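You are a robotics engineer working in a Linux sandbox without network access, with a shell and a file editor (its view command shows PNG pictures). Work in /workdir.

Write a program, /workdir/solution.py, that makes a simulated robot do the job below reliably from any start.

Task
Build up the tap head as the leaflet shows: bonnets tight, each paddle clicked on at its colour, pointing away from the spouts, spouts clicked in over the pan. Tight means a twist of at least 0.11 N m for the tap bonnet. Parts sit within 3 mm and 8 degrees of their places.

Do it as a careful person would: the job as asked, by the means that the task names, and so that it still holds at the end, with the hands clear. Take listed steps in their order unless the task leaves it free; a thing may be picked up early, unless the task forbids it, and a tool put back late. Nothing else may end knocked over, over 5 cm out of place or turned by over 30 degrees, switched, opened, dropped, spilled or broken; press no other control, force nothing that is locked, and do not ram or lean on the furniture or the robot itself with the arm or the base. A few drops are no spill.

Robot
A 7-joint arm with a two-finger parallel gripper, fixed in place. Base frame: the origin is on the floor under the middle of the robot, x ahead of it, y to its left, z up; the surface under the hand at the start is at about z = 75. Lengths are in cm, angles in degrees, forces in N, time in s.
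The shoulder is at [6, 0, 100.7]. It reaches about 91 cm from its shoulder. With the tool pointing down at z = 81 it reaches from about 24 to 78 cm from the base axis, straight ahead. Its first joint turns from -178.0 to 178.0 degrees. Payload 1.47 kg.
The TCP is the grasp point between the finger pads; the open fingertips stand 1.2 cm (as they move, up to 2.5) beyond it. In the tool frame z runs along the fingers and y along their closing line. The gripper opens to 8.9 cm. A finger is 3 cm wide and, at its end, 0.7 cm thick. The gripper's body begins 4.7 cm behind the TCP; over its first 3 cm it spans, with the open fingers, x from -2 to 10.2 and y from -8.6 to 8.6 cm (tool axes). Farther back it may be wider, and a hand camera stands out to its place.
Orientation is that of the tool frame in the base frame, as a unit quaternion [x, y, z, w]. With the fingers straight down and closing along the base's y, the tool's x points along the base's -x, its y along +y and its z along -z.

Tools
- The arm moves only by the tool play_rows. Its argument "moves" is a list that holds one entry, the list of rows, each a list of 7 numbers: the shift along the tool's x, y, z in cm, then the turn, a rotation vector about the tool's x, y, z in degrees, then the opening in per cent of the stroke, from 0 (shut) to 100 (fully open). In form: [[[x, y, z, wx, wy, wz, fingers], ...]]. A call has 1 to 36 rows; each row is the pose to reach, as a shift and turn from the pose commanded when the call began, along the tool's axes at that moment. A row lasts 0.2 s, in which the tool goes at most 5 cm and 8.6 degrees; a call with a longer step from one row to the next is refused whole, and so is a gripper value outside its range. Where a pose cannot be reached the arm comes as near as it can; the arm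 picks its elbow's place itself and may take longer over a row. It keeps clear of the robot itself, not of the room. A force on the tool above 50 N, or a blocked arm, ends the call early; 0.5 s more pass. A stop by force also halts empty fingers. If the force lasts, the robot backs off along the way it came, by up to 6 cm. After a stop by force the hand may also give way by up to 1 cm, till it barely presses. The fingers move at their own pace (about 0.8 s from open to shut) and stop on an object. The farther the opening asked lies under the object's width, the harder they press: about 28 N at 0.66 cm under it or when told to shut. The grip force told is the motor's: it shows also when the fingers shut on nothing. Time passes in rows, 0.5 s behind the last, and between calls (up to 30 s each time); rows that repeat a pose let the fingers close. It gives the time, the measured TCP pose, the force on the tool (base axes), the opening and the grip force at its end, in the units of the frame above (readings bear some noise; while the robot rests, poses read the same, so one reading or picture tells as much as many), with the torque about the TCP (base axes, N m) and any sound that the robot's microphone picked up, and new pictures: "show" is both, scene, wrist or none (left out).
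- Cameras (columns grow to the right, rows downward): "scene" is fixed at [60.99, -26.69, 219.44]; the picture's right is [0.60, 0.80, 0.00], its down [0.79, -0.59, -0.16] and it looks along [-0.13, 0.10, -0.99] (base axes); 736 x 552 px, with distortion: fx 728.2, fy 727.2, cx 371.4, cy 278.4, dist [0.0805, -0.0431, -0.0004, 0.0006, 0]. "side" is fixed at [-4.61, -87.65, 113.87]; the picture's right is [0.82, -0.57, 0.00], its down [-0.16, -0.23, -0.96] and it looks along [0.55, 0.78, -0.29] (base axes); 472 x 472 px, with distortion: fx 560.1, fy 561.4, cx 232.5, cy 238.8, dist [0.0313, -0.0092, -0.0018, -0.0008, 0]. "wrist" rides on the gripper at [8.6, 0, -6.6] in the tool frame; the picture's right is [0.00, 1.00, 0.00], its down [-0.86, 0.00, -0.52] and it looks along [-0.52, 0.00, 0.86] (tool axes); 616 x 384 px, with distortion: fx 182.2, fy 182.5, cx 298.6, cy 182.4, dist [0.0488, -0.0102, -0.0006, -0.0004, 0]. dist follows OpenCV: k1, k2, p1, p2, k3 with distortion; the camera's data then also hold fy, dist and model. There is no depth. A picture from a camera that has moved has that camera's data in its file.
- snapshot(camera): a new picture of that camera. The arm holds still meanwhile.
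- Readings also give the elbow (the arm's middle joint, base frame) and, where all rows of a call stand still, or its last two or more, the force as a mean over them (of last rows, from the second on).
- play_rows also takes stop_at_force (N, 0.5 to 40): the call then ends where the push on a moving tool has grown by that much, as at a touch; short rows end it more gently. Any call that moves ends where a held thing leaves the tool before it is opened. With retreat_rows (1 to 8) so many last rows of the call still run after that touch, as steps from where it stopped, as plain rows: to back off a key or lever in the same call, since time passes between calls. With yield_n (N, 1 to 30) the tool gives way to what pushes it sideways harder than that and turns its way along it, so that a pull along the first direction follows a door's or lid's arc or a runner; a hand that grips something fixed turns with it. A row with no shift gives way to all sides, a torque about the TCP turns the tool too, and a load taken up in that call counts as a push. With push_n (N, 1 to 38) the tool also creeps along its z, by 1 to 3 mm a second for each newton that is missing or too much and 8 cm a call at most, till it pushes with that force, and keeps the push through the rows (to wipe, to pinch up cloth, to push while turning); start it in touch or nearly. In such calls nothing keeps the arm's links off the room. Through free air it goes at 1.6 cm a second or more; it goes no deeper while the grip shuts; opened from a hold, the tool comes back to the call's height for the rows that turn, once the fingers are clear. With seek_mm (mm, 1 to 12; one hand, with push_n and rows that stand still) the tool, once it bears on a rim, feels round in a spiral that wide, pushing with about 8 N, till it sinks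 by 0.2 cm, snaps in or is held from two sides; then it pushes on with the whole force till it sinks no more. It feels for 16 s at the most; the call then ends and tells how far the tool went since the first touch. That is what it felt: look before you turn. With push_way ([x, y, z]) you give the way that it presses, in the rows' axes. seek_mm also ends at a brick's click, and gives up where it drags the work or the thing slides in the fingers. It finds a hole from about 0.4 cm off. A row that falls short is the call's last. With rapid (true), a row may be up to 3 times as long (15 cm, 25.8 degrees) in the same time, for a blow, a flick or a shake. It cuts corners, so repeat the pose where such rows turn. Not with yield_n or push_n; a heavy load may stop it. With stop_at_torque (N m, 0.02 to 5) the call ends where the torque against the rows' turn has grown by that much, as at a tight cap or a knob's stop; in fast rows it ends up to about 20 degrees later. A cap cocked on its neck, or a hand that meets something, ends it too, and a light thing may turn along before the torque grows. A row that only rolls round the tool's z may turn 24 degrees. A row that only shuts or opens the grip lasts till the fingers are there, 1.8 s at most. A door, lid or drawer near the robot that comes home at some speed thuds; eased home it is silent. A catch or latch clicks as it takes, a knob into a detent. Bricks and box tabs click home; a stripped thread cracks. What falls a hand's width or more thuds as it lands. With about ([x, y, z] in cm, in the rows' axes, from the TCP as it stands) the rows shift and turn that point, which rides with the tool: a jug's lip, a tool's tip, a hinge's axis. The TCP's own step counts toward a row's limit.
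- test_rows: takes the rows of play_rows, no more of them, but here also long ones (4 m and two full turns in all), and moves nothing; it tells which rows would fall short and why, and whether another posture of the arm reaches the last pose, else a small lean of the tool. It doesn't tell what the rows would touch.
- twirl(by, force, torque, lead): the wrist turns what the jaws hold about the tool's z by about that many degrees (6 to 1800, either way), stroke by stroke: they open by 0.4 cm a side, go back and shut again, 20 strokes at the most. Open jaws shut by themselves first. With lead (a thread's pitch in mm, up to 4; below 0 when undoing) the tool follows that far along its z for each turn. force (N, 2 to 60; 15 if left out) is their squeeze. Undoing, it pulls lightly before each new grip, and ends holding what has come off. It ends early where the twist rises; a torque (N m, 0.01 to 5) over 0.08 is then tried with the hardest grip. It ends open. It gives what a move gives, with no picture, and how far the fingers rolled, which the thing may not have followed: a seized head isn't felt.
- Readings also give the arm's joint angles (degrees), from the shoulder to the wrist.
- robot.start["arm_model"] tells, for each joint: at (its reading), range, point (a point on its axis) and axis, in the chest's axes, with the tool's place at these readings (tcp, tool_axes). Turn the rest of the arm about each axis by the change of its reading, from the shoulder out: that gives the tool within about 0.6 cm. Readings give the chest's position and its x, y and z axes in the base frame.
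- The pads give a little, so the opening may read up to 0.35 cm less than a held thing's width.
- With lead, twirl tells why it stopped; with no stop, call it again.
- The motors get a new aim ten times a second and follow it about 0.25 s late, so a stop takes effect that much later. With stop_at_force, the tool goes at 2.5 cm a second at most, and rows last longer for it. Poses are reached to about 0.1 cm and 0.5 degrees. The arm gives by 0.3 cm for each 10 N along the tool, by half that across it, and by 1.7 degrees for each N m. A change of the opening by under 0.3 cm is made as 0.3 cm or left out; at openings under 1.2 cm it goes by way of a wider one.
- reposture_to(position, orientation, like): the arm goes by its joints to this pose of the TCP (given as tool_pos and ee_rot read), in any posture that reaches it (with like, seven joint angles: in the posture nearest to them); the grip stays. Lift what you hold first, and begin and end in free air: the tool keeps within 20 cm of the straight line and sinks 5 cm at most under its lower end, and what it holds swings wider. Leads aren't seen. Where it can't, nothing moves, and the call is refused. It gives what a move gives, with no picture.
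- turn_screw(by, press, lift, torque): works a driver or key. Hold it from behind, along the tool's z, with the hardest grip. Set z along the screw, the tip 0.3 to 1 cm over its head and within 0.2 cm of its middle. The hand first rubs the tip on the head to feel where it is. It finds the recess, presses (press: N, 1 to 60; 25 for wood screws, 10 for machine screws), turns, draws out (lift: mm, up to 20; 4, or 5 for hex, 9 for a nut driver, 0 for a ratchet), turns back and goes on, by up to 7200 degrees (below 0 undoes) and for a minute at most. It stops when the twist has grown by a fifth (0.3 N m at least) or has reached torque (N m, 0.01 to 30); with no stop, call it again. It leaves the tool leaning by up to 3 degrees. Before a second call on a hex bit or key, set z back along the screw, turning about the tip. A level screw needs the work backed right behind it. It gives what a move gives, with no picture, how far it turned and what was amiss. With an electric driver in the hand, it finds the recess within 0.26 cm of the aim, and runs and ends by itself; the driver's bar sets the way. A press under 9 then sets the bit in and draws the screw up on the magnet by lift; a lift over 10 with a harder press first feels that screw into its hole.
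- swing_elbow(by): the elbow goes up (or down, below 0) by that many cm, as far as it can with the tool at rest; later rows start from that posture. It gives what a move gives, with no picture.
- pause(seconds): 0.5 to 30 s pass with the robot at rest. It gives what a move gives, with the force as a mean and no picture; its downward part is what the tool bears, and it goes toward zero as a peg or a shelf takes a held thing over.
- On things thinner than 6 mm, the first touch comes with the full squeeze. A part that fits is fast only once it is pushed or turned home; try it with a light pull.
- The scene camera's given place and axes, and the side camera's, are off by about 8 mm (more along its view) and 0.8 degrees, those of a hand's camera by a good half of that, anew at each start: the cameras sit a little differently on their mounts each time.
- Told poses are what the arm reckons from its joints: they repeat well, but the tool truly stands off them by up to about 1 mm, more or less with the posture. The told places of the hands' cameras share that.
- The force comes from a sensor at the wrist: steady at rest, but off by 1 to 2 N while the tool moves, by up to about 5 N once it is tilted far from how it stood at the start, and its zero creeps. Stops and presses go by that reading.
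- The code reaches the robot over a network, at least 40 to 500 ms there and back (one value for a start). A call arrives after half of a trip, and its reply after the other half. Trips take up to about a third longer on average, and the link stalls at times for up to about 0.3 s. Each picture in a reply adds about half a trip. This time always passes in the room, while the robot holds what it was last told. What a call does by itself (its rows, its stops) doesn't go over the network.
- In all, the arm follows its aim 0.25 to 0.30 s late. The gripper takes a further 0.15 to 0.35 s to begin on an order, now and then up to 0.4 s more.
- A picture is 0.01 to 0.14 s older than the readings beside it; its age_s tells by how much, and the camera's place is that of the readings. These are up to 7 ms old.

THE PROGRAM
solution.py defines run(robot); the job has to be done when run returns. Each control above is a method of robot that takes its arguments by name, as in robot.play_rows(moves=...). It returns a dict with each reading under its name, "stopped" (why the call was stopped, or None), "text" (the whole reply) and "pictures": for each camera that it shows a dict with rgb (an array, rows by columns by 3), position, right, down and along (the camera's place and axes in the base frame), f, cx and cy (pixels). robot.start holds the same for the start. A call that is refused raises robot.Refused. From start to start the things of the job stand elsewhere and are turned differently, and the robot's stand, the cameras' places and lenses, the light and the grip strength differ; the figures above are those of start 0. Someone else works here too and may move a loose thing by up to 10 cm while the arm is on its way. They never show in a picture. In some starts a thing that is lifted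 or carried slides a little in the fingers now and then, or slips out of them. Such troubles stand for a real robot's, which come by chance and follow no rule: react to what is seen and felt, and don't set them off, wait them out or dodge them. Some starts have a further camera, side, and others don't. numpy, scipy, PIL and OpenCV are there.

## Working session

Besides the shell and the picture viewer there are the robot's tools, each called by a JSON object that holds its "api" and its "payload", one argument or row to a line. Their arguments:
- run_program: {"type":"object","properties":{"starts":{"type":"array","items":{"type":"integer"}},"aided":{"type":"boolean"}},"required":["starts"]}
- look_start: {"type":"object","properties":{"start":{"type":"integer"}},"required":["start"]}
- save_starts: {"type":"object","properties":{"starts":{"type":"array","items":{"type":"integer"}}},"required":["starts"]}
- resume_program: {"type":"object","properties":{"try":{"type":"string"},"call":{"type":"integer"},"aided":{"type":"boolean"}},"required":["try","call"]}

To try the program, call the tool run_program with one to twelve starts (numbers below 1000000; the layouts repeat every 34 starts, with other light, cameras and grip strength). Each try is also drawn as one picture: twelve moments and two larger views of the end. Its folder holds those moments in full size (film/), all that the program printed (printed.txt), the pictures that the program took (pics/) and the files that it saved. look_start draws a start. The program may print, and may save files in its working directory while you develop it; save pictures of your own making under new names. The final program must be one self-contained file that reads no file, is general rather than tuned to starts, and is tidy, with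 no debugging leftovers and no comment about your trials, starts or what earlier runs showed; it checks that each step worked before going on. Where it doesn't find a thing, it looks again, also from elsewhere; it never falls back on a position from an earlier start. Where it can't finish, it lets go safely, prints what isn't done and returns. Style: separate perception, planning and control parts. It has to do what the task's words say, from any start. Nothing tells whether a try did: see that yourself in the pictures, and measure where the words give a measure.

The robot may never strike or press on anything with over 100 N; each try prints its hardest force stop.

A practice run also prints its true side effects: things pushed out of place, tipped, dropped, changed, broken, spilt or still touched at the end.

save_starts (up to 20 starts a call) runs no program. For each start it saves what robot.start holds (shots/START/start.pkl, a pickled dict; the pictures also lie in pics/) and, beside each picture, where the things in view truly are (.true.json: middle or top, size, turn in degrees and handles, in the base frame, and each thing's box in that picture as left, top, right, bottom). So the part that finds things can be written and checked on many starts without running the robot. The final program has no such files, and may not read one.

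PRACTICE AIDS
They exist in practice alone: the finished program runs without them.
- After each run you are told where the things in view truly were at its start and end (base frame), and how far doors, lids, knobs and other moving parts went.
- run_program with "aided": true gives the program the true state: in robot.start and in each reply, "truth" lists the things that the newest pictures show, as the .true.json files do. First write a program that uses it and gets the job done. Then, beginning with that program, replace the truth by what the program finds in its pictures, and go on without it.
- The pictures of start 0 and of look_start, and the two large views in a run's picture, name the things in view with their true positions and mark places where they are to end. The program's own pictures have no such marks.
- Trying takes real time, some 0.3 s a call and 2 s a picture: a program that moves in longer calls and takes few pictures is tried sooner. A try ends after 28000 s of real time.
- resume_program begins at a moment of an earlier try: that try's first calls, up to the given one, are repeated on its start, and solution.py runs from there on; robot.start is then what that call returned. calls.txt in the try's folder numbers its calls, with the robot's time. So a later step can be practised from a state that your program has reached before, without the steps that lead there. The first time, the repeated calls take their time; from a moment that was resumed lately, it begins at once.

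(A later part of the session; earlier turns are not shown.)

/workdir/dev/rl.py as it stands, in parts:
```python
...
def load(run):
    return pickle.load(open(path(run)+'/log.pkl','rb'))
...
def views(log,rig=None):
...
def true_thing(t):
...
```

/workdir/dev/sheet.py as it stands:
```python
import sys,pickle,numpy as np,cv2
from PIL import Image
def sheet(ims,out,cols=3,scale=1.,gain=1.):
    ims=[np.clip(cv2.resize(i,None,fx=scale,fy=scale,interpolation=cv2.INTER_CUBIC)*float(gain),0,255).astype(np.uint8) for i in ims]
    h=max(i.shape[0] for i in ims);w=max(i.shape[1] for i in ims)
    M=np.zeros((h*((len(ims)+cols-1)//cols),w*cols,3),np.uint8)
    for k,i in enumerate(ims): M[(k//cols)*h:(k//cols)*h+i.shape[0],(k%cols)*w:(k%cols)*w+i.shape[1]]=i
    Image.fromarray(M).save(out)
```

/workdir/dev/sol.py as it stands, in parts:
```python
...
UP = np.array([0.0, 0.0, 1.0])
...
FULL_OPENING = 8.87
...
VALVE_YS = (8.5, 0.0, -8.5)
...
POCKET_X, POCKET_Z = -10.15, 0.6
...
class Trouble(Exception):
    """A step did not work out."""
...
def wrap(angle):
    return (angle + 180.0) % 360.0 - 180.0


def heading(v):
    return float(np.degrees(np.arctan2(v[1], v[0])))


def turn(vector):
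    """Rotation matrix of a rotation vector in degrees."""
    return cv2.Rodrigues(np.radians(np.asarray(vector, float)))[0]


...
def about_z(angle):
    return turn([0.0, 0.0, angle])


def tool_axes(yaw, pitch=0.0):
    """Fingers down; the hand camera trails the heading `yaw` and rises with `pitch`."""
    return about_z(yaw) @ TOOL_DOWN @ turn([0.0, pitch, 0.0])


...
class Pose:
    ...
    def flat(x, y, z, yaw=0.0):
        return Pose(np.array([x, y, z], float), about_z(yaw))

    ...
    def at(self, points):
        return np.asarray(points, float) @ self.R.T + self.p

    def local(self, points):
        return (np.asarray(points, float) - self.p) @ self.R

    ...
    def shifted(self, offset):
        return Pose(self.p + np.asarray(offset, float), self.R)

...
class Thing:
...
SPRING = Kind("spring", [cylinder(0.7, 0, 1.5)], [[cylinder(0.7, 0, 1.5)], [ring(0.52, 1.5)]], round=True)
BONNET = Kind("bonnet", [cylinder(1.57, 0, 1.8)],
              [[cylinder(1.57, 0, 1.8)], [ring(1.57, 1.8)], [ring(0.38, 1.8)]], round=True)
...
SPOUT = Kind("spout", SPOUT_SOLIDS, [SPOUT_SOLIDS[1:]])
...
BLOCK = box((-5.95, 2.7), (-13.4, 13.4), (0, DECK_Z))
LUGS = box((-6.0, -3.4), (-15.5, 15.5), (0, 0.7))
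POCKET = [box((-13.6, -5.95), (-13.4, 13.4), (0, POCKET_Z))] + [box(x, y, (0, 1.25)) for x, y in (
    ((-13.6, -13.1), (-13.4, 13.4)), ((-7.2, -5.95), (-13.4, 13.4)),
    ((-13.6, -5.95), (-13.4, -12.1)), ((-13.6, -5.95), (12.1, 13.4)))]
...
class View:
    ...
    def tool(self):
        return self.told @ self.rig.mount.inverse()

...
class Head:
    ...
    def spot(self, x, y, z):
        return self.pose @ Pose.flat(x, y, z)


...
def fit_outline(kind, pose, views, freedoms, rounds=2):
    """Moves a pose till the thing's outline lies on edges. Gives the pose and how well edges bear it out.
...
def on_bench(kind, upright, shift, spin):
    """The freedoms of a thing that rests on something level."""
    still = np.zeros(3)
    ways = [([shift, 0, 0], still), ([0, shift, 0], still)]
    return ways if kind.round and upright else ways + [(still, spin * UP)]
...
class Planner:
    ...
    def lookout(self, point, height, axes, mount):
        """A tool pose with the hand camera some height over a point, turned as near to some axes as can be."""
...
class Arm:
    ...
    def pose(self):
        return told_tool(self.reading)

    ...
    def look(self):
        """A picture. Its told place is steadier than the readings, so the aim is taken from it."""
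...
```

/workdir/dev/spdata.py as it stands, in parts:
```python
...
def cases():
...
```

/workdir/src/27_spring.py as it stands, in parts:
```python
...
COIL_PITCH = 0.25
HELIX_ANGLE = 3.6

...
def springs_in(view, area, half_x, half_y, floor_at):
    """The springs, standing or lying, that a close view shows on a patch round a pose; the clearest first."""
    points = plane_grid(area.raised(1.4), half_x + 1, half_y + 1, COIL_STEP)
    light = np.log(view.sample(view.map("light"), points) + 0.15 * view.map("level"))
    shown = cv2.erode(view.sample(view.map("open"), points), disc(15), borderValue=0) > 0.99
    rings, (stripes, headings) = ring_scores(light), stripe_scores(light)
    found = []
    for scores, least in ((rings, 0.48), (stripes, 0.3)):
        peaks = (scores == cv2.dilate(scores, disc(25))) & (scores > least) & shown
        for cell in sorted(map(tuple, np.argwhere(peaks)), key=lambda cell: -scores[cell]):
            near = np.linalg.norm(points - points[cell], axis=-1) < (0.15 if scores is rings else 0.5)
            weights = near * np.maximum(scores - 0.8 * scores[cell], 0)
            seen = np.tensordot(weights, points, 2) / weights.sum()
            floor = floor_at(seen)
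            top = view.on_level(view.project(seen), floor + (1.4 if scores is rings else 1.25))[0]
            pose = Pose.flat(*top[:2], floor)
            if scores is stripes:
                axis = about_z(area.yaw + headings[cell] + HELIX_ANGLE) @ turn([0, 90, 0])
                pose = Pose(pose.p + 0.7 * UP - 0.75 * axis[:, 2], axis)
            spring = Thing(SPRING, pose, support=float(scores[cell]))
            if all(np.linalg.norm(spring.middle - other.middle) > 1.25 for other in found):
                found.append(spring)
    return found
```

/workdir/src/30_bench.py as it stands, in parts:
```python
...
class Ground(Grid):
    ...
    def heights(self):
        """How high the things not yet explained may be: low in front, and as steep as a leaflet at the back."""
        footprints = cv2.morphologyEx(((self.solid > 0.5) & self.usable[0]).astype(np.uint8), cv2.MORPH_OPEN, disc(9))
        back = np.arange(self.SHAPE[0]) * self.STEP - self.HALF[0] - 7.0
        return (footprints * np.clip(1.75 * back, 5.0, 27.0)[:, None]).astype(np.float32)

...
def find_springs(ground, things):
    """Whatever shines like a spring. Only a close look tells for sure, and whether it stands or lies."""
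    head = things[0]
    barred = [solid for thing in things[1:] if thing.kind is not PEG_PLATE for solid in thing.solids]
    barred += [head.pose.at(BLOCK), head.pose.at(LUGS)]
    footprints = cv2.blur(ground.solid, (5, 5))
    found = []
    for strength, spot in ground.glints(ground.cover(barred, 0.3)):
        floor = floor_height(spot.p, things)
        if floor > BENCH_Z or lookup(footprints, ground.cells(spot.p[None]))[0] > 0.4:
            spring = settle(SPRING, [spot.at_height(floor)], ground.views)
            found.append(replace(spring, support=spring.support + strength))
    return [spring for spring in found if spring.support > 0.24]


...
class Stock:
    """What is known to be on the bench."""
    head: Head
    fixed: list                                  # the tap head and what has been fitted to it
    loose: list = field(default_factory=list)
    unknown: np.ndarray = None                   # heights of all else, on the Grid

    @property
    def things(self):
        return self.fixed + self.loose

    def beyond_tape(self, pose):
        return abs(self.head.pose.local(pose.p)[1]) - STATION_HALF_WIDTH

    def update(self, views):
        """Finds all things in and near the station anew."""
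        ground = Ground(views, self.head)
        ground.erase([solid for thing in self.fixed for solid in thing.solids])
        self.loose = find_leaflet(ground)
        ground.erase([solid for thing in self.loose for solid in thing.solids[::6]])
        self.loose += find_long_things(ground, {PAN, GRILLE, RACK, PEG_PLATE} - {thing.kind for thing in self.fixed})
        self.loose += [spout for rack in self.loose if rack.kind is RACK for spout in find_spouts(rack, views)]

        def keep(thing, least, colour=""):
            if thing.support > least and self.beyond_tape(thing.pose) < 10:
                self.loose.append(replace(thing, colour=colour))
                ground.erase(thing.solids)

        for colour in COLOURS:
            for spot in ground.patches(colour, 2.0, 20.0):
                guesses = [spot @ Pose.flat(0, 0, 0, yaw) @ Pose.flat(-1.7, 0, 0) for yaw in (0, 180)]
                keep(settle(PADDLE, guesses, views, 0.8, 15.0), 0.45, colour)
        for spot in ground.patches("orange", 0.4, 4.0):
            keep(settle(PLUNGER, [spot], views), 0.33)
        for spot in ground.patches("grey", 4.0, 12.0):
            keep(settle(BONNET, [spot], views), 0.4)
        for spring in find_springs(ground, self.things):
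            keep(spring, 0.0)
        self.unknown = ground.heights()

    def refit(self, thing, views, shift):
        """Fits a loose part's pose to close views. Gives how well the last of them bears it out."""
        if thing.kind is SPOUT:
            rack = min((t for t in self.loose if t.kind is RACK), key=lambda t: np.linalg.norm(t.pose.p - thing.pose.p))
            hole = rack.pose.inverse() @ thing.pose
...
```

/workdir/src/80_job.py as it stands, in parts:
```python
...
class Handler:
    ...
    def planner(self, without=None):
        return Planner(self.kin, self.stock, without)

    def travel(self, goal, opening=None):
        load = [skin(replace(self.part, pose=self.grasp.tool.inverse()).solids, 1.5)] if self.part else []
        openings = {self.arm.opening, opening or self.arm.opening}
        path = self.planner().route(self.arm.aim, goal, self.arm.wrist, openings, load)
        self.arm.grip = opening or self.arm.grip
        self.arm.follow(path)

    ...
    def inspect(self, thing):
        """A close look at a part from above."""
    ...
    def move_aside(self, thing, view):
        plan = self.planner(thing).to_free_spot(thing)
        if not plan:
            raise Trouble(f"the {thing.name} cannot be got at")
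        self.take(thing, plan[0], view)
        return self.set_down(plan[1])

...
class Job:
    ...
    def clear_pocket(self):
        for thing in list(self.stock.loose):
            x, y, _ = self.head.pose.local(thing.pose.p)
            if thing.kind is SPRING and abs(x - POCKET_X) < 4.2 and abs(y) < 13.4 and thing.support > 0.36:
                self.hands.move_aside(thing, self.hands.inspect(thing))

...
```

```bash
cd /workdir; cat src/80_job.py; cat dev/rl.py dev/shim.py dev/build.py
```

```text
# =============================================================================
# Control: looking round
# =============================================================================

class Scout:
    """Moves the hand camera about to find the tap head and all that lies round it."""

    def __init__(self, arm):
        self.arm, self.kin, self.rig = arm, arm.kinematics, arm.rig
        self.head = None
        self.close_views = []

    def viewpoint(self, camera_place, pitch):
        """A reachable tool pose that has the hand camera at a place, or as near it as can be."""
        outward = unit((camera_place - self.kin.shoulder) * [1, 1, 0])
        for shift in (0, -3, 3, -6, 6, -10, 10, -15, 15, -20, -26):
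            for lean in (pitch, pitch - 12, pitch + 12, pitch - 24):
                R = tool_axes(heading(outward) + 180, lean)
                pose = Pose(camera_place + shift * outward - R @ self.rig.mount.p, R)
                if self.kin.reaches(pose):
                    return pose
        raise Trouble("no pose to look from")

    def locate_head(self):
        self.head = find_head(self.arm.look(), self.kin.shoulder)
        facing = heading((self.head.pose if self.head else self.arm.pose).p - self.kin.shoulder)
        self.arm.reposture(self.kin.from_polar([42.0, facing, BENCH_Z + 34, 0.0, 0.0, 180.0]))
        for azimuth in (facing, 0, 40, -40, 80, -80, 20, -20, 60, -60):
            if self.head and self.calibrate():
                return self.head
            place = self.kin.shoulder + about_z(azimuth)[:, 0] * 50
            self.arm.fly(self.viewpoint(np.r_[place[:2], BENCH_Z + 36], 25), BENCH_Z + 26)
            self.head = find_head(self.arm.look(), self.kin.shoulder)
        raise Trouble("the tap head was not found")

    def calibrate(self):
        """Looks at the head from all round, which fixes its place and the camera's mount."""
        views = []
        for yaw, pitch, distance in ((180, 20, 24), (60, 0, 21), (100, 25, 19), (140, -15, 22), (180, 0, 19),
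                                     (220, -15, 22), (260, 25, 19), (300, 0, 21)):
            R = tool_axes(self.head.pose.yaw + yaw, pitch)
            camera = self.head.pose.at([-4.0, -1.4, DECK_Z]) - distance * (R @ self.rig.mount.R[:, 2])
            pose = Pose(camera - R @ self.rig.mount.p, R)
            if not self.kin.reaches(pose):
                continue
            self.arm.fly(pose, BENCH_Z + (14 if views else 26))
            views.append(self.arm.look())
            if len(views) == 1:
                self.head = find_head(views[0], self.kin.shoulder)
                if not self.head:
                    return False
        if len(views) < 5 or calibrate(views, self.head, self.rig) > 0.6:
            return False
        learn_colours(views, self.head, self.rig)
        self.close_views = views
        return True

    def survey(self):
        """Pictures of the whole station; the first time, those of the calibration come with them."""
        views, self.close_views = self.close_views, []
        side = 1 if self.head.pose.local(self.arm.aim.p)[1] > 0 else -1
        for x, pitch, ys in ((3, 25, (42, 21, 0, -21, -42)), (-16, 10, (-42, -21, 0, 21, 42))):
            for y in ys:
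                self.arm.fly(self.viewpoint(self.head.pose.at([x, side * y, 27]), pitch), BENCH_Z + 17)
                views.append(self.arm.look())
        return views


# =============================================================================
# Control: taking and setting down
# =============================================================================

class Missing(Trouble):
    """A part is not where it was thought to be."""


class Handler:
    """Takes parts from the bench and brings them to where they go."""
    LEAST_SUPPORT = {PAN: 0.2, GRILLE: 0.2, PLUNGER: 0.2, SPRING: 0.2, BONNET: 0.2, PADDLE: 0.2, SPOUT: 0.1}

    def __init__(self, arm, stock):
        self.arm, self.kin, self.stock = arm, arm.kinematics, stock
        self.part = self.grasp = None

    def planner(self, without=None):
        return Planner(self.kin, self.stock, without)

    def travel(self, goal, opening=None):
        load = [skin(replace(self.part, pose=self.grasp.tool.inverse()).solids, 1.5)] if self.part else []
        openings = {self.arm.opening, opening or self.arm.opening}
        path = self.planner().route(self.arm.aim, goal, self.arm.wrist, openings, load)
        self.arm.grip = opening or self.arm.grip
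        self.arm.follow(path)

    def confirm(self, thing, views, shift):
        before = thing.pose
        support = self.stock.refit(thing, views, shift)
        print("  seen", thing.name, round(support, 2), (thing.pose.p - before.p).round(2)[:2], thing.pose.p.round(2))
        if support < self.LEAST_SUPPORT[thing.kind]:
            self.stock.loose.remove(thing)
            raise Missing(f"the {thing.name} is not where it was")

    def inspect(self, thing):
        """A close look at a part from above."""
        grasp = next(self.planner(thing).grasps(thing), None)
        axes = grasp.on(thing.pose).R if grasp else tool_axes(heading(thing.pose.p - self.kin.shoulder) + 180, 10)
        length = np.ptp(np.vstack(thing.solids), axis=0).max()
        point = np.r_[thing.middle[:2], thing.top]
        self.travel(self.planner().lookout(point, 12 + length / 5, axes, self.arm.rig.mount), FULL_OPENING)
        view = self.arm.look()
        self.confirm(thing, [view], 0.8)
        return view

    def take(self, thing, grasp, first_view):
        self.travel(hover_over(thing, grasp.on(thing.pose)), grasp.opening)
        self.confirm(thing, [first_view, self.arm.look()], 0.3)
        pose = grasp.on(thing.pose)
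        self.arm.move(hover_over(thing, pose).raised(-2.8))
        if self.arm.feel(pose, 0.3, 4.0) and self.arm.pose.p[2] > pose.p[2] + 0.25:
            raise Trouble(f"the fingers met something beside the {thing.name}")
        self.arm.set_grip(grasp.width - grasp.squeeze)
        self.stock.loose.remove(thing)
        self.part, self.grasp = thing, grasp
        print("  took", thing.name, self.arm.opening, self.arm.reading["grip_force"], self.kin.polar(pose).round(), self.arm.reading["joint angles"][2])
        if not self.holding() or self.arm.opening > grasp.width + 0.3:
            raise Trouble(f"the {thing.name} was not gripped well")
        self.arm.look()
        self.arm.move(pose.shifted(2.5 * (thing.pose.R[:, 2] if thing.upright else UP)), 1.0)
        self.arm.move(self.arm.aim.raised(3.0))
        self.arm.look()

    def holding(self):
        return self.part is not None and self.arm.opening > self.arm.grip + 0.15

    def carry(self, pose, height):
        """Brings the held part to some height over a pose. Gives the tool's pose for when it is there."""
        seat = pose @ self.grasp.tool
        self.travel(seat.raised(height))
        self.arm.look()
        if not self.holding():
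            raise Trouble(f"the {self.part.name} slipped from the fingers")
        return seat

    def let_go(self, gap=0.8):
        """Opens the jaws a little and rises till the hand is clear."""
        self.arm.set_grip(self.arm.opening + gap)
        self.part = self.grasp = None
        self.rise()

    def rise(self):
        planner = self.planner()
        poses = [self.arm.aim.raised(height) for height in range(3, 17)]
        self.arm.move(next((pose for pose in poses if planner.clear([pose], [0.0, 4.0, FULL_OPENING])), poses[-1]), 2.0)

    def set_down(self, pose):
        """Puts the held part on the bench. Gives it as it should then lie."""
        seat = self.carry(pose, 3.0)
        self.arm.move(seat.raised(1.0))
        self.arm.feel(seat.raised(-0.5), 0.1, 2.5)
        thing = replace(self.part, pose=pose)
        if thing.kind.round and pose.R[2, 2] > 0.75:
            thing.pose = Pose.flat(*thing.middle[:2], BENCH_Z)
        self.stock.loose.append(thing)
        self.let_go()
        return thing

    def move_aside(self, thing, view):
        plan = self.planner(thing).to_free_spot(thing)
        if not plan:
            raise Trouble(f"the {thing.name} cannot be got at")
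        self.take(thing, plan[0], view)
        return self.set_down(plan[1])

    def bring(self, thing, place, height):
        """Holds a part at some height over its place; one that lies awkwardly is first set down elsewhere."""
        for _ in range(4):
            view = self.inspect(thing)
            plan = self.planner(thing).to_place(thing, place)
            if plan:
                self.take(thing, plan[0], view)
                return self.carry(plan[1], height)
            thing = self.move_aside(thing, view)
        raise Trouble(f"no grasp fits the {thing.name}")


# =============================================================================
# Control: the job
# =============================================================================

class Job:
    def __init__(self, robot):
        self.arm = Arm(robot)
        self.scout = Scout(self.arm)
        self.head = self.stock = self.hands = None

    def begin(self):
        self.head = self.scout.locate_head()
        self.stock = Stock(self.head, [Thing(TAP_HEAD, self.head.pose)])
        self.hands = Handler(self.arm, self.stock)
        self.stock.update(self.scout.survey())

    def choose(self, kind, colour=""):
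        """The likeliest loose part of a kind; those beyond the tape belong to others."""
        things = [thing for thing in self.stock.loose
                  if thing.kind is kind and thing.colour == colour and self.stock.beyond_tape(thing.pose) < 3]
        if not things:
            raise Trouble(f"no {colour} {kind.name} is in sight")
        return max(things, key=lambda thing: thing.support)

    def short_of(self, seat):
        return self.arm.pose.p[2] - seat.p[2]

    def insert(self, seat, within=0.3):
        """Lowers the held part to its seat, and feels round for the way in where it meets a rim."""
        for _ in range(3):
            touched = self.arm.feel(self.arm.aim.at_height(seat.p[2] - within))
            print("  down", touched, round(self.short_of(seat), 2))
            if self.short_of(seat) < within:
                return
            self.arm.press(5, seek_mm=4)
            print("  seek", (self.arm.pose.p - seat.p).round(2), str(self.arm.reading["stopped"])[:60])
            if self.short_of(seat) < within:
                return
        raise Trouble(f"the {self.hands.part.name} does not go in")

    def leave(self, place, gap=0.8):
        self.stock.fixed.append(replace(self.hands.part, pose=place))
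        self.hands.let_go(gap)
        self.arm.look()

    def clear_pocket(self):
        for thing in list(self.stock.loose):
            x, y, _ = self.head.pose.local(thing.pose.p)
            if thing.kind is SPRING and abs(x - POCKET_X) < 4.2 and abs(y) < 13.4 and thing.support > 0.36:
                self.hands.move_aside(thing, self.hands.inspect(thing))

    def fit_pan(self):
        place = self.head.spot(POCKET_X, 0, POCKET_Z)
        self.insert(self.hands.bring(self.choose(PAN), place, 4.5))
        self.leave(place, 0.35)

    def fit_grille(self):
        place = self.head.spot(POCKET_X, 0, 1.0)
        self.insert(self.hands.bring(self.choose(GRILLE), place, 3.5))
        self.leave(place)

    def fit_plunger(self, y):
        place = self.head.spot(0, y, 4.6)
        self.insert(self.hands.bring(self.choose(PLUNGER), place, 4.0))
        self.leave(place)

    def fit_spring(self, y):
        seat = self.hands.bring(self.choose(SPRING), self.head.spot(0, y, NECK_Z - 0.45), 4.0)
        self.insert(seat, 0.2)
        self.leave(self.head.spot(0, y, 5.8))

    def fit_bonnet(self, y):
        place = self.head.spot(0, y, 6.6)
        self.insert(self.hands.bring(self.choose(BONNET), place, 3.8))
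        self.leave(place)
        outward = heading(place.p - self.arm.kinematics.shoulder)
        grip = Pose.flat(*place.p) @ pinch(outward + 270, 0, 0, 0.4, 3.14)
        self.hands.travel(grip.raised(4.0), 4.4)
        self.arm.look()
        self.arm.feel(grip, 0.4, 4.0)
        self.arm.set_grip(2.4)
        self.arm.press(5)
        rolled = self.arm.roll(200, 12, push_n=5, stop_at_torque=0.12)
        print("  rolled", round(rolled), self.arm.reading["stopped"], (self.arm.pose.p - grip.p).round(2), self.arm.reading["ft_force"])
        self.arm.call("twirl", by=1200, force=20, torque=0.2, lead=2)
        print("  twirled", self.arm.reading["fingers rolled"], self.arm.reading["stopped"], (self.arm.pose.p - grip.p).round(2))
        self.arm.grip = self.arm.opening
        self.stock.fixed[-1].pose = self.head.spot(0, y, 6.0)
        self.hands.rise()
        self.arm.look()

    def fit_paddle(self, y, colour):
        place = self.head.spot(0, y, 7.8)
        self.insert(self.hands.bring(self.choose(PADDLE, colour), place, 2.6))
        self.leave(place)
        top = place @ pinch(180, 0, 0, 1.9, 0.0)
        self.hands.travel(top.raised(2.0))
        self.arm.set_grip(0.0)
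        self.arm.look()
        self.arm.feel(top.raised(-0.4))
        print("  top", round(self.short_of(top), 2))
        self.arm.sounds.clear()
        self.arm.press(32, rows=12, yield_n=2)
        print("  pressed", self.arm.sounds, (self.arm.pose.p - top.p).round(2), self.arm.reading["ft_force"], self.arm.reading["stopped"])
        self.hands.rise()
        self.arm.look()

    def fit_spout(self, y):
        place = self.head.spot(SOCKET_X, y, 2.7)
        seat = self.hands.bring(self.choose(SPOUT), place, 2.6)
        self.arm.sounds.clear()
        self.insert(seat, 0.4)
        self.arm.press(19, rows=10, yield_n=2)
        print("  pressed", self.arm.sounds, (self.arm.pose.p - seat.p).round(2), self.arm.reading["ft_force"], self.arm.reading["stopped"])
        self.leave(place, 1.0)

    def steps(self):
        """The leaflet's steps in their order, as (what, how)."""
        valves = list(zip(VALVE_YS, self.head.colours))
        steps = [("clearing the pocket", self.clear_pocket), ("the pan", self.fit_pan), ("the grille", self.fit_grille)]
        for name, fit in (("plunger", self.fit_plunger), ("spring", self.fit_spring), ("bonnet", self.fit_bonnet)):
            steps += [(f"the {colour} valve's {name}", partial(fit, y)) for y, colour in valves]
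        steps += [(f"the {colour} paddle", partial(self.fit_paddle, y, colour)) for y, colour in valves]
        return steps + [(f"the {colour} valve's spout", partial(self.fit_spout, y)) for y, colour in valves]

    def recover(self):
        hands = self.hands
        if hands.holding():
            hands.rise()
            hands.set_down(hands.planner().free_spot(hands.part.kind, hands.grasp, self.arm.aim.p))
        else:
            hands.let_go()
        self.arm.grip = FULL_OPENING
        self.stock.update(self.scout.survey())

    def do_all(self):
        self.begin()
        troubles = 0
        for what, step in self.steps():
            print(what)
            while True:
                try:
                    step()
                    break
                except Trouble as trouble:
                    print("TROUBLE", trouble)
                    troubles += 1
                    if troubles > 3:
                        return
                    self.recover()
        print("done")


def run(robot):
    Job(robot).do_all()
"""helpers to load run logs"""
import sys,pickle,glob; sys.path.insert(0,'/workdir/dev')
import numpy as np,cv2
import sol
from sol import *
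from sheet import sheet
def path(run):
    return sorted(glob.glob(f'/workdir/runs/*{run}'))[-1]
def load(run):
    return pickle.load(open(path(run)+'/log.pkl','rb'))
def pic(r,c='wrist'):
    p=dict(r['pictures'][c]); p['rgb']=cv2.imdecode(p['rgb'],1); return p
def views(log,rig=None):
    s=log[0][2]
    rig=rig or Rig(told_tool(s).inverse()@told_camera(s['pictures']['wrist']))
    out=[];op=s['opening']
    for i,(n,kw,r,w) in enumerate(log):
        op=r.get('opening',op)
        if 'wrist' in r['pictures']:
            v=View(pic(r),op,rig); v.i=i; v.where=w; v.truth=r.get('truth'); out.append(v)
    return out,rig
SH=np.array([6,0,100.7])
def setup(run):
    log=load(run); vs,rig=views(log)
    f=path(run)+'/calib.pkl'
    import os
    if os.path.exists(f):
        rig.error,rig.wood,rig.white,rig.mount,hp,hc=[Pose(*x) if isinstance(x,list) else x for x in pickle.load(open(f,'rb'))]; head=Head(hp,hc)
    else:
        cal=[v for v in vs if 'calibrate' in v.where][-8:]
        ms=[]
        for v in cal:
            ms.append(told_tool(log[v.i-1][2]).inverse()@v.told)
        rig.mount=Pose(np.mean([m.p for m in ms],0),Rotation.from_matrix([m.R for m in ms]).mean().as_matrix())
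        head=find_head(cal[0],SH); m=calibrate(cal,head,rig); learn_colours(cal,head,rig)
        pickle.dump([[x.p,x.R] if isinstance(x,Pose) else x for x in (rig.error,rig.wood,rig.white,rig.mount,head.pose,head.colours)],open(f,'wb'))
    for v in vs: v.forget()
    return log,vs,rig,head
def truths(vs):
    T={}
    for v in vs:
        for t in v.truth or []: T[(t['name'],tuple(t['centre']))]=t
    return list(T.values())
SURV=['014_start1','014_start10']+[f'015_start{k}' for k in (36,39,45,48,50,55,58,59,62,66,34)]
def true_thing(t):
    n=t['name']; c=np.array(t['centre']); z=t['foot_top_z'][0]; y=t['yaw']; d=lambda a: about_z(a)[:,0]
    if t['tilt']>45:
        k={'tap spring':SPRING}.get(n)
        if k is None: return None
        R=about_z(y)@turn([0,90,0]); return Thing(k,Pose(c-R[:,2]*.75,R))
    if 'pan' in n: return Thing(PAN,Pose.flat(c[0],c[1],z,y+90))
    if 'grille' in n: return Thing(GRILLE,Pose.flat(c[0],c[1],z,y+90))
    if 'plunger' in n: return Thing(PLUNGER,Pose.flat(c[0],c[1],z))
    if 'spring' in n: return Thing(SPRING,Pose.flat(c[0],c[1],z))
    if 'bonnet' in n: return Thing(BONNET,Pose.flat(c[0],c[1],z))
    if 'paddle' in n: c=c-1.85*d(y+90); return Thing(PADDLE,Pose.flat(c[0],c[1],z,y+90),n.split()[0])
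    if 'spout' in n:
        c=c-2.85*d(y-90); R=about_z(y+90)@turn([0,-3,0]); return Thing(SPOUT,Pose(np.r_[c[:2],z]+0.1*d(y+90),R))
def overlay(v,things,half=40,scale=4,gain=1.3,centre=None):
    c=v.project(np.vstack(things[0].solids).mean(0) if centre is None else centre).round().astype(int)
    M=np.array([[scale,0,-(c[0]-half)*scale+(scale-1)/2],[0,scale,-(c[1]-half)*scale+(scale-1)/2]],float)
    im=np.clip(cv2.warpAffine(v.rgb,M,(2*half*scale,2*half*scale),flags=cv2.INTER_CUBIC)*gain,0,255).astype(np.uint8)
    for t,col in zip(things,[(0,255,0),(255,0,255),(0,255,255)]*9):
        P=np.vstack([outline(v,[t.pose.at(s) for s in g])[0] for g in t.kind.looks])
        for p in v.project(P)@M[:,:2].T+M[:,2]: cv2.circle(im,tuple(np.round(p).astype(int).tolist()),0 if scale<4 else 1,col,-1)
    return im
def near_views(vs,p,dmax=38,steep=.6):
    out=[v for v in vs if np.linalg.norm(v.camera.p-p)<dmax and unit(v.camera.p-p)[2]>steep and (v.sample(v.map('open'),p+ring(1.2,0.5,6))>.99).all()]
    return sorted(out,key=lambda v:np.linalg.norm(v.camera.p-p))
def stock_of(run):
    log,vs,rig,head=setup(run); sv=[v for v in vs if 'survey' in v.where or 'calibrate' in v.where][:18]
    st=Stock(head,[Thing(TAP_HEAD,head.pose)]); st.update(sv); return st,Kinematics(log[0][2]),[t for t in map(true_thing,truths(sv)) if t],rig


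# ---- development recorder (not part of the final program) ----
import pickle as _pickle, time as _time, traceback as _tb, sys as _sys
class _Recorder:
    def __init__(self, robot):
        self._r = robot; self.start = robot.start; self.Refused = robot.Refused
        self.log = [("start", {}, self._pack(robot.start), "")]
    def _pack(self, r):
        r = dict(r)
        r["pictures"] = {c: {**p, "rgb": cv2.imencode(".png", np.asarray(p["rgb"]))[1]} for c, p in (r.get("pictures") or {}).items()}
        return r
    def __getattr__(self, name):
        def call(**kw):
            r = getattr(self._r, name)(**kw)
            where = ">".join(f.name for f in _tb.extract_stack()[:-1] if f.filename.endswith("solution.py"))
            self.log.append((name, kw, self._pack(r), where))
            return r
        return call
_run = run
def run(robot):
    rec = _Recorder(robot); t = _time.time()
    import builtins, io
    lines = []; real = builtins.print
    def quiet(*a, **k):
        s = io.StringIO(); real(*a, file=s, **k); lines.append(f"[{len(rec.log)-1}] " + s.getvalue())
    builtins.print = quiet
    try:
        _run(rec)
    finally:
        builtins.print = real
        _pickle.dump(rec.log, open("log.pkl", "wb")); open("out.txt", "w").write("".join(lines))
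        print("real", round(_time.time() - t), "cpu", round(_time.process_time()), "|", lines[-1][:200] if lines else "")
import glob,sys
s=''.join(open(f).read() for f in sorted(glob.glob('/workdir/src/*.py')))
open('/workdir/dev/sol.py','w').write(s)
if 'lib' not in sys.argv:
    for a in sys.argv[1:]:
        if a.endswith('.py'): s+='\n'+open(a).read()
    if 'final' not in sys.argv: s+=open('/workdir/dev/shim.py').read()
    open('/workdir/solution.py','w').write(s)
```

```bash
cd /workdir; cat /tmp/b.py; echo ------; cat dev/spdata.py; echo -----; cat /tmp/a.py; echo ----; cat dev/show.py dev/inhand.py dev/springs.py; cat runs/016_start1/out.txt | head -150
```

```text
from spdata import *
import time
F=[];t0=time.time()
for run,head,p,s,V,t in cases():
    tag='F' if t is None else 'L' if t['tilt']>45 else 'U'
    fl=(lambda q:t['foot_top_z'][0]) if t else (lambda q:p[2])
    out=[]
    for v in V:
        pts=plane_grid(Pose.flat(*p).raised(1.4),2,2,.05); light=np.log(v.sample(v.map("light"),pts)+.15*v.map("level"))
        r=ring_scores(light)[20:-20,20:-20].max(); st=stripe_scores(light)[0][20:-20,20:-20].max()
        f=springs_in(v,Pose.flat(*p),.8,.8,fl)
        if t is None and v is V[0]: F.append((r,st))
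        o=f'r{r:.2f} s{st:.2f}'
        if f and t: o+=f" {'U' if f[0].upright else 'L'} {(v.tool.R.T@(f[0].middle-t['centre']))[:2].round(2)}"+('' if f[0].upright else f" a{wrap(2*(heading(f[0].pose.R[:,2])-t['yaw']))/2:.0f}")
        out.append(o)
    if tag=="L" or (f and not t) or (t and (p[2]>75.1 or run[-2:] in ("78","83"))): print(run[9:],tag,'%.1f'%(p[2]-75),' | '.join(out))
print(np.sort(F,0)[-4:].round(2),time.time()-t0)
------
from rl import *
RUNS=[f'017_start{k}' for k in (78,79,80,82,83,87,89,92,93,96)]
def cases():
    for run in RUNS:
        log,vs,rig,head=setup(run); byi={v.i:v for v in vs}
        T=[t for t in truths(vs) if t['name']=='tap spring']
        for l in open(path(run)+'/out.txt'):
            if 'cand' in l:
                w=l.split(); i=int(w[0][1:-1]); p=np.array(w[2:5],float)
                later=[v for v in vs if v.i>i][:1]
                if later and later[0].opening>8: later=[]
                t=min(T,key=lambda t:np.linalg.norm(t['centre'][:2]-p[:2]))
                yield run,head,p,float(w[5]),[byi[i]]+later,(t if np.linalg.norm(t['centre'][:2]-p[:2])<1.2 else None)
-----
from rl import *
import time,os
kin=None
for run in SURV:
    log,vs,rig,head=setup(run); sv=[v for v in vs if 'survey' in v.where or 'calibrate' in v.where]
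    kin=Kinematics(log[0][2])
    st=Stock(head,[Thing(TAP_HEAD,head.pose)]); t0=time.time(); st.update(sv); t1=time.time()
    T=[true_thing(t) for t in truths(vs)]
    out=[]
    places={PAN:(POCKET_X,0,.6),GRILLE:(POCKET_X,0,1),PLUNGER:(0,8.5,4.6),SPRING:(0,0,6.3),BONNET:(0,0,6.6),PADDLE:(0,0,7.8),SPOUT:(-4,0,2.7)}
    for t in T:
        if t.kind is SPRING and min(np.linalg.norm(t.middle-h.middle) for h in st.loose if h.kind is SPRING)>.5: out.append('MISS spring')
    for h in st.loose:
        if h.kind in places:
            tr=min([t for t in T if t.kind is h.kind],key=lambda t:np.linalg.norm(t.middle-h.middle))
            if np.linalg.norm(tr.middle-h.middle)>1 and h.kind is not SPOUT: continue
            if not tr.upright: h.pose=tr.pose
            P=Planner(kin,st,h); p=P.to_place(h,head.spot(*places[h.kind])); tag=''
            if not p: p=P.to_free_spot(h); tag='STAGE'
            if not p: out.append(f'NONE {h.name}'); continue
            g=p[0]
            if g.cost>3 or tag: out.append(f'{tag} {h.kind.name} r{np.linalg.norm((h.pose.p-SH)[:2]):.0f} c{g.cost:.1f}')
            try:
                pick=g.on(h.pose); lo=P.lookout(np.r_[h.pose.p[:2],h.top],12,pick.R,rig.mount); hv=hover_over(h,pick)
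                P.route(hv,(p[1]@g.tool).raised(6),180-kin.polar(hv)[5],g.width,[skin([g.tool.inverse().at(s) for s in h.kind.solids],1.5)])
                Planner(kin,st).route(lo,hv,180-kin.polar(lo)[5],g.opening)
            except Trouble as e: out.append(f'{h.name}: {e}')
    print(run[4:],f"{t1-t0:.1f}+{time.time()-t1:.1f}s",' | '.join(out))
    if run==SURV[1]:
        H=Planner(kin,st).space.heights; cv2.imwrite('v/h.png',cv2.resize(cv2.applyColorMap((np.sqrt(H/27)*255).astype(np.uint8),cv2.COLORMAP_TURBO)[::-1,::-1],None,fx=1.6,fy=1.6))
----
from rl import *
import sys
log=load(sys.argv[1]); k=Kinematics(log[0][2])
for i in range(int(sys.argv[2]),min(int(sys.argv[3])+1,len(log))):
    n,kw,r,w=log[i]
    if n=='snapshot': print(i,'snap',w.split('>')[-2]); continue
    rows=kw.get('moves',[[]])[0]
    print(i,n[:5],'>'.join(w.split('>')[-5:-2]),len(rows),np.round(rows[-1],1).tolist() if rows else '',{a:b for a,b in kw.items() if a not in('moves','push_way','like')},r['tool_pos'],k.polar(told_tool(r))[3:].round().tolist(),'F',r['ft_force'],'w',r['opening'],np.round(r['joint angles']).astype(int).tolist() if len(sys.argv)>4 else '',(r['stopped'] or '')[:110],[l[:90] for l in r['text'].splitlines() if l.split(':')[0] not in r and not l.startswith('stopped')] or '')
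"""in-hand truth at the pictures taken while holding (aided runs)"""
from rl import *
import sys
def held_truth(v):
    T=[t for t in v.truth or [] if np.linalg.norm(np.array(t['centre'])-v.tool.at([0,0,2.5]))<4.5]
    return min(T,key=lambda t:np.linalg.norm(np.array(t['centre'])-v.tool.at([0,0,2.5]))) if T else None
if __name__=='__main__':
  for run in sys.argv[1:]:
    if run=='all': continue
    log=load(run); vs,rig=views(log); seq=[]
    for v in vs:
        w=('>>>'+v.where).split('>')[-2]
        if w in('take','carry') and 'grip_force' in log[v.i-1][2]:
            t=held_truth(v)
            first='set_grip' in log[v.i-1][3]
            if first: seq.append([])
            elif w=='take' and 'travel' in log[v.i-1][3]: continue
            if seq: seq[-1].append((v.i,t and t['name'],None if t is None else v.tool.local(t['centre']),t and t['tilt'],log[v.i-1][2]['opening']))
    for s in seq:
        P=np.array([x[2] if x[2] is not None else [9,9,9] for x in s])
        if 'all' in sys.argv or np.abs(P-P[0]).max()>.16 or np.ptp([x[3] or 0 for x in s])>3 or len(s)<3:
            print(run,s[0][0],s[0][1],' | '.join(f"{p.round(2).tolist()} t{x[3]} w{x[4]}" for p,x in zip(P,s)))
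def run(robot):
    job = Job(robot); job.begin(); h = job.hands; out = []
    for t in [t for t in job.stock.loose if t.kind is SPRING and job.stock.beyond_tape(t.pose) < 3]:
        try:
            grasp = next(h.planner(t).grasps(t), None)
            axes = grasp.on(t.pose).R if grasp else tool_axes(heading(t.pose.p - h.kin.shoulder) + 180, 10)
            h.travel(h.planner().lookout(np.r_[t.middle[:2], t.top], 12.3, axes, job.arm.rig.mount), FULL_OPENING)
            job.arm.look()
            print("cand", *t.pose.p.round(3), round(t.support, 3))
            if grasp:
                h.travel(hover_over(t, grasp.on(t.pose)), grasp.opening); job.arm.look()
        except Trouble as e:
            print("TROUBLE", e)
    if "side" in robot.start["pictures"]:
        c = np.array(robot.start["pictures"]["side"]["position"]); p = np.array([40., 0, 100]); a = heading(c - p)
        for yaw, g in ((a, 0.0), (a + 90, 0.0)):
            job.arm.grip = g; job.arm.fly(Pose(p, tool_axes(yaw)), 100); robot.snapshot(camera="side")
    print("done")
[38] clearing the pocket
[38] the pan
[40]   seen pan 0.67 [-0.02  0.03] [28.24 27.14 74.92]
[42]   seen pan 0.67 [0. 0.] [28.24 27.14 74.92]
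[45]   took pan 5.59 19.5 [ 35.  51.  78.   0.  -0. 208.] 21.1
[52]   down True 1.7
[53]   seek [-0.22 -0.06  0.55] stopped in row 4: it sank and bears again, or is held from t
[54]   down True 0.55
[55]   seek [-0.05 -0.13 -0.  ] stopped in row 4: it sank and bears again, or is held from t
[58] the grille
[60]   seen grille 0.5 [-0.13 -0.11] [28.52  0.8  74.92]
[62]   seen grille 0.5 [0.03 0.02] [28.55  0.82 74.92]
[65]   took grille 0.59 27.0 [ 23.   2.  79.   0.  -0. 177.] 12.3
[72]   down True 0.45
[73]   seek [-0.14  0.35  0.06] None
[75] the red valve's plunger
[77]   seen plunger 0.49 [ 0.07 -0.1 ] [48.16 41.3  74.92]
[79]   seen plunger 0.51 [0.01 0.01] [48.17 41.31 74.92]
[82]   took plunger 0.57 26.8 [ 59.  44.  80.   0.  -0. 183.] 27.6
[89]   down True -0.02
[91] the yellow valve's plunger
[93]   seen plunger 0.52 [ 0.13 -0.15] [57.12 47.69 74.92]
[95]   seen plunger 0.54 [ 0.01 -0.  ] [57.12 47.69 74.92]
[98]   took plunger 0.57 26.9 [ 70.  43.  80.   0.  -0. 172.] 21.4
[105]   down True 0.08
[107] the blue valve's plunger
[109]   seen plunger 0.44 [0.03 0.  ] [55.69 19.48 74.92]
[111]   seen plunger 0.51 [-0.02  0.02] [55.66 19.49 74.92]
[114]   took plunger 0.57 27.0 [ 54.  21.  80.   0.  -0. 161.] 18.9
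[121]   down True -0.0
[123] the red valve's spring
[125]   seen spring 0.63 [ 0.05 -0.05] [59.91  8.87 75.  ]
[127]   seen spring 0.43 [0.01 0.01] [59.92  8.88 75.  ]
[130]   took spring 1.4 17.5 [ 55.   9.  78.   0.  -0. 261.] 17.2
[137]   down True -0.08
[139] the yellow valve's spring
[141]   seen spring 0.72 [-0.08 -0.03] [33.93  3.75 75.  ]
[143]   seen spring 0.51 [0.   0.01] [33.93  3.75 75.  ]
[146]   took spring 1.43 16.2 [ 28.   8.  78.   0.  -0. 183.] 18.2
[153]   down False -0.07
[155] the blue valve's spring
[157]   seen spring 0.65 [ 0.11 -0.06] [42.44 41.7  75.  ]
[159]   seen spring 0.52 [-0. -0.] [42.44 41.7  75.  ]
[162]   took spring 1.49 16.0 [ 55.  49.  78.   0.  -0. 181.] 31.6
[169]   down True -0.08
[171] the red valve's bonnet
[173]   seen bonnet 0.79 [ 0.11 -0.13] [46.1  53.22 74.92]
[175]   seen bonnet 0.63 [0. 0.] [46.1  53.22 74.92]
[178]   took bonnet 3.21 22.4 [ 67.  53.  78.   0.  -0. 218.] 28.5
[185]   down True 0.3
[193]   rolled 200 None [ 0.02  0.03 -0.06] [-1.6, -0.7, 3.9]
[194]   twirled 875.0 the twist at the wrist rose to the torque asked for [ 0.04  0.03 -0.46]
[195] the yellow valve's bonnet
[197]   seen bonnet 0.72 [ 0.03 -0.05] [58.07 25.94 74.92]
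[199]   seen bonnet 0.57 [ 0. -0.] [58.08 25.94 74.92]
[202]   took bonnet 3.21 21.8 [ 58.  26.  78.   0.  -0. 179.] 13.8
[209]   down True 0.05
[217]   rolled 200 None [ 0.01  0.01 -0.08] [-1.9, -0.1, 4.1]
[218]   twirled 866.0 the twist at the wrist rose to the torque asked for [-0.02  0.08 -0.46]
[219] the blue valve's bonnet
[221]   seen bonnet 0.76 [ 0.15 -0.05] [25.19 45.76 74.92]
[223]   seen bonnet 0.58 [-0.    0.01] [25.19 45.77 74.92]
[226]   took bonnet 3.16 22.1 [ 50.  67.  78.   0.  -0. 175.] 25.6
[233]   down True 0.1
[241]   rolled 200 None [ 0.  0. -0.] [-1.7, 0.2, 3.5]
[242]   twirled 865.0 the twist at the wrist rose to the torque asked for [-0.08  0.08 -0.41]
[243] the red paddle
[245]   seen red paddle 0.74 [-0.01 -0.08] [ 34.01 -14.2   74.92]
[247]   seen red paddle 0.73 [0.01 0.01] [ 34.02 -14.19  74.92]
[250]   took red paddle 2.16 19.1 [ 31. -27.  78.   0.  -0. 224.] -27.7
[257]   down True 0.12
[263]   top 0.21
[264]   pressed ['heard: snap'] [-0.06  0.01  0.07] [-1.7, -0.9, 32.2] None
[265] the yellow paddle
[267]   seen yellow paddle 0.85 [-0.02 -0.07] [ 35.56 -24.43  74.92]
[269]   seen yellow paddle 0.79 [-0.02 -0.02] [ 35.54 -24.45  74.92]
[272]   took yellow paddle 2.16 19.6 [ 38. -40.  78.   0.  -0. 248.] -25.0
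[279]   down True 1.37
[280]   seek [-0.09  0.09  0.2 ] stopped in row 4: it sank and bears again, or is held from t
[286]   top 0.23
[287]   pressed ['heard: snap'] [-0.03  0.03  0.08] [-0.6, -0.3, 31.1] None
[288] the blue paddle
[289] TROUBLE the arm fell short of a pose
[313]   seen blue paddle 0.89 [-0.02 -0.07] [ 47.1  -22.43  74.92]
[315]   seen blue paddle 0.87 [0.01 0.02] [ 47.11 -22.41  74.92]
[318]   took blue paddle 2.16 18.7 [ 47. -29.  78.   0.  -0.  73.] -11.3
[325]   down True 0.36
[326]   seek [-0.04 -0.05  0.13] stopped in row 4: it sank and bears again, or is held from t
[332]   top 0.22
[333]   pressed ['heard: snap'] [0.05 0.02 0.07] [-0.8, -0.3, 32.5] None
[334] the red valve's spout
[335] TROUBLE the arm fell short of a pose
[359]   seen spout 0.48 [ 0.02 -0.2 ] [58.48 -5.52 75.02]
[361]   seen spout 0.55 [-0.    0.04] [58.48 -5.48 75.02]
[364]   took spout 1.0 27.6 [ 53.  -6.  82.   3.   2. 300.] -7.2
[371]   down True 0.92
[372]   seek [-0.1   0.09 -0.29] stopped in row 4: it sank and bears again, or is held from t
[373]   pressed ['heard: snap'] [-0.07  0.08 -0.41] [-2.1, -0.9, 19.1] None
[375] the yellow valve's spout
[377]   seen spout 0.44 [-0.03 -0.04] [47.31 -9.89 75.02]
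[379]   seen spout 0.49 [-0.04  0.02] [47.27 -9.87 75.02]
[382]   took spout 1.0 28.3 [ 43. -14.  82.   2.   2. 308.] -7.2
[389]   down True 0.77
[390]   seek [-0.15  0.09 -0.31] stopped in row 4: it sank and bears again, or is held from t
[391]   pressed ['heard: snap'] [-0.02  0.05 -0.45] [0.2, -0.3, 18.1] None
[393] the blue valve's spout
[395]   seen spout 0.42 [-0.01 -0.02] [52.9  -7.6  75.02]
[397]   seen spout 0.49 [0.01 0.02] [52.91 -7.59 75.02]
[400]   took spout 1.0 28.0 [ 48. -10.  82.   3.   2. 302.] 8.1
[407]   down True 0.89
[408]   seek [-0.11 -0.01 -0.33] stopped in row 4: it sank and bears again, or is held from t
[409]   pressed ['heard: snap'] [-0.02  0.05 -0.48] [-0.4, 0.3, 18.1] None
[411] done
```

```bash
cd /workdir; python - <<'E'
import re
p='src/27_spring.py'; s=open(p).read()
s=s.replace("HELIX_ANGLE = 3.6","HELIX_ANGLE = -3.6").replace("((rings, 0.48), (stripes, 0.3))","((stripes, 0.9), (rings, 0.56))")
open(p,'w').write(s)
p='dev/rl.py'; s=open(p).read()
s=s.replace("R=about_z(y)@turn([0,90,0]); return","R=about_z(y+90)@turn([0,90,0]); return")
open(p,'w').write(s)
E
python dev/build.py lib; cat > /tmp/b.py <<'E'
from spdata import *
E=[];S=[];N=[]
for run,head,p,s,V,t in cases():
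    fl=(lambda q:t['foot_top_z'][0]) if t else (lambda q:p[2])
    f=springs_in(V[0],Pose.flat(*p),1.0,1.0,fl)
    if not t:
        if f: print(run,'false',f[0].support,np.round(f[0].middle-p,1))
        continue
    if not f: print(run,'miss');continue
    g=min(f,key=lambda g:np.linalg.norm(g.middle-p)); tt=true_thing(t)
    if g.upright!=tt.upright: print(run,'wrong')
    e=(g.middle-tt.middle)[:2]
    p2,_=fit_outline(SPRING,g.pose,V,on_bench(SPRING,g.upright,.15,3)); e2=(Thing(SPRING,p2).middle-tt.middle)[:2]
    E.append(np.r_[e,e2])
    if not g.upright: print(run,'L',e.round(2),e2.round(2),round(wrap(2*(heading(g.pose.R[:,2])-heading(tt.pose.R[:,2])))/2,1))
    if len(V)>1:
        S.append(fit_outline(SPRING,g.pose,V[1:],on_bench(SPRING,True,.08,.3),1)[1])
        N+= [fit_outline(SPRING,g.pose.shifted(V[1].tool.R@[0,d,0]),V[1:],on_bench(SPRING,True,.08,.3),1)[1] for d in (-3,3)]
print(np.sqrt((np.array(E)**2).mean(0)).round(3),np.abs(E).max(0).round(2)); print(np.sort(S).round(2)); print(np.sort(N).round(2))
E
dev/py /tmp/b.py
```

```text
017_start78 false 1.3077011108398438 [ 1.2 -0.4  0.7]
017_start79 L [-0.14  0.14] [-0.2   0.07] -0.2
017_start89 L [-0.   0.1] [0.02 0.12] -0.3
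017_start89 L [0.   0.05] [-0.12  0.07] -0.8
017_start92 L [0.02 0.07] [0.14 0.19] 0.0
017_start96 L [ 0.01 -0.16] [ 0.07 -0.23] -1.1
[0.079 0.081 0.091 0.086] [0.2  0.16 0.2  0.23]
[0.25 0.26 0.26 0.32 0.36 0.37 0.38 0.39 0.4  0.41 0.41 0.43 0.43 0.44
 0.44 0.45 0.45 0.47 0.47 0.47 0.48 0.49 0.49 0.5  0.53 0.53 0.56]
[0.03 0.03 0.04 0.04 0.04 0.04 0.04 0.04 0.04 0.04 0.05 0.05 0.05 0.06
 0.06 0.06 0.06 0.06 0.06 0.06 0.06 0.06 0.07 0.07 0.07 0.07 0.07 0.07
 0.07 0.08 0.08 0.08 0.08 0.08 0.08 0.09 0.09 0.09 0.09 0.09 0.09 0.1
 0.1  0.1  0.11 0.11 0.12 0.13 0.14 0.14 0.16 0.18 0.22 0.26]
```

```bash
cd /workdir; python - <<'E'
p='src/30_bench.py'; s=open(p).read()
s=s.replace('''    barred += [head.pose.at(BLOCK), head.pose.at(LUGS)]
''','''    barred += [head.pose.at(solid) for solid in (BLOCK, LUGS, POCKET[0])]
''')
s=s.replace('''    unknown: np.ndarray = None                   # heights of all else, on the Grid
''','''    unknown: np.ndarray = None                   # heights of all else, on the Grid
    decoys: list = field(default_factory=list)   # places that shine, but showed no spring from close by
''')
s=s.replace('''            keep(spring, 0.0)
        self.unknown = ground.heights()

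    def refit(self, thing, views, shift):
        """Fits a loose part's pose to close views. Gives how well the last of them bears it out."""
        if thing.kind is SPOUT:
''','''            if all(np.linalg.norm(spring.middle - place) > 0.6 for place in self.decoys):
                keep(spring, 0.0)
        self.unknown = ground.heights()

    def check_springs(self, view, area, half_x, half_y):
        """Replaces the springs guessed on a patch by those that a close view shows there. Gives these."""
        found = springs_in(view, area, half_x, half_y, partial(floor_height, things=self.things))
        for guess in [thing for thing in self.loose if thing.kind is SPRING]:
            if any(np.linalg.norm(guess.middle - spring.middle) < 1.25 for spring in found):
                self.loose.remove(guess)
            elif (np.abs(area.local(guess.middle)[:2]) < [half_x, half_y]).all():
                self.loose.remove(guess)
                self.decoys.append(guess.middle)
        self.loose += found
        return found

    def refit(self, thing, views, shift):
        """Fits a loose part's pose to close views. Gives how well the last of them bears it out."""
        if thing.kind is SPRING:
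            if len(views) == 1:
                middle = thing.middle
                found = self.check_springs(views[0], Pose.flat(*middle[:2], middle[2] - 0.7), shift, shift)
                if not found:
                    return 0.0
                nearest = min(found, key=lambda spring: np.linalg.norm(spring.middle - middle))
                thing.pose, thing.support = nearest.pose, nearest.support
                self.loose[self.loose.index(nearest)] = thing
                return thing.support
        elif thing.kind is SPOUT:
''')
open(p,'w').write(s)
p='src/80_job.py'; s=open(p).read()
s=s.replace('''            self.stock.loose.remove(thing)
            raise Missing''','''            raise Missing''')
s=s.replace("SPRING: 0.2, BONNET","SPRING: 0.16, BONNET")
s=s.replace('''    def clear_pocket(self):
        for thing in list(self.stock.loose):
            x, y, _ = self.head.pose.local(thing.pose.p)
            if thing.kind is SPRING and abs(x - POCKET_X) < 4.2 and abs(y) < 13.4 and thing.support > 0.36:
                self.hands.move_aside(thing, self.hands.inspect(thing))
''','''    def clear_pocket(self):
        """Sets the springs that lie where the pan goes out on the bench."""
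        for y in VALVE_YS:
            area = self.head.spot(POCKET_X, y, POCKET_Z)
            for _ in range(4):
                springs = [spring for spring in self.hands.search_springs(area, 3.6, 4.8)
                           if (np.abs(self.head.pose.local(spring.middle)[:2] - [POCKET_X, 0]) < [4.3, 13.4]).all()]
                if not springs:
                    break
                self.hands.move_aside(springs[0], self.hands.inspect(springs[0]))
''')
s=s.replace('''    def take(self, thing, grasp, first_view):
''','''    def search_springs(self, area, half_x, half_y):
        """The springs on a patch round a pose, by a close look."""
        axes = tool_axes(heading(area.p - self.kin.shoulder) + 180, 20)
        self.travel(self.planner().lookout(area.p + 1.5 * UP, 13, axes, self.arm.rig.mount), FULL_OPENING)
        return self.stock.check_springs(self.arm.look(), area, half_x, half_y)

    def take(self, thing, grasp, first_view):
''')
s=s.replace('''        if not things:
            raise Trouble(f"no {colour} {kind.name} is in sight")
        return max(things, key=lambda thing: thing.support)
''','''        if not things and kind is SPRING:
            things = self.comb_for_springs()
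        if not things:
            raise Trouble(f"no {colour} {kind.name} is in sight")
        return max(things, key=lambda thing: thing.support)

    def comb_for_springs(self):
        """Close looks all over the station, till one shows a spring."""
        for row, x in enumerate((-12, -21, -3, 6)):
            for y in range(-40, 41, 10):
                try:
                    springs = self.hands.search_springs(self.head.spot(x, y * (-1) ** row, 0), 4.5, 5.0)
                except Trouble:
                    continue
                if springs:
                    return springs
        return []
''')
s=s.replace("if troubles > 3:","if troubles > 5:")
open(p,'w').write(s)
E
python dev/build.py; cat > /tmp/c.py <<'E'
from rl import *
import json
import collections
X=collections.defaultdict(list)
for k in range(34):
    T={}
    for f in glob.glob(f'shots/{k}/pics/*.true.json'):
        d=json.load(open(f)); d=d if isinstance(d,list) else d.get('things',d)
        for t in d: T[(t['name'],tuple(t['centre']))]=t
    for t in T.values(): X[t['name'].split()[-1]].append(t['centre'])
for n,P in X.items():
    P=np.array(P); r=np.linalg.norm(P[:,:2]-[6,0],axis=1); print(n,len(P),P.min(0),P.max(0),r.min().round(),r.max().round())
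E
dev/py /tmp/c.py
```

```text
pan 34 [ 2.5 -9.7 76. ] [42.6 46.9 76. ] 27.0 47.0
grille 34 [ 14.3 -30.1  76.6] [44.2 22.5 76.6] 20.0 46.0
plunger 102 [ -3.1 -28.8  77.3] [74.8 74.1 77.3] 26.0 83.0
spring 102 [ -5.6 -25.7  75.7] [78.9 73.2 76.9] 23.0 84.0
bonnet 102 [ -9.5 -21.3  75.9] [75.6 79.5 75.9] 37.0 83.0
paddle 102 [ -0.3 -66.3  76. ] [79.7 43.1 76. ] 33.0 81.0
spout 68 [ 17.9 -45.1  79.3] [63.4 27.4 79.3] 30.0 63.0
```

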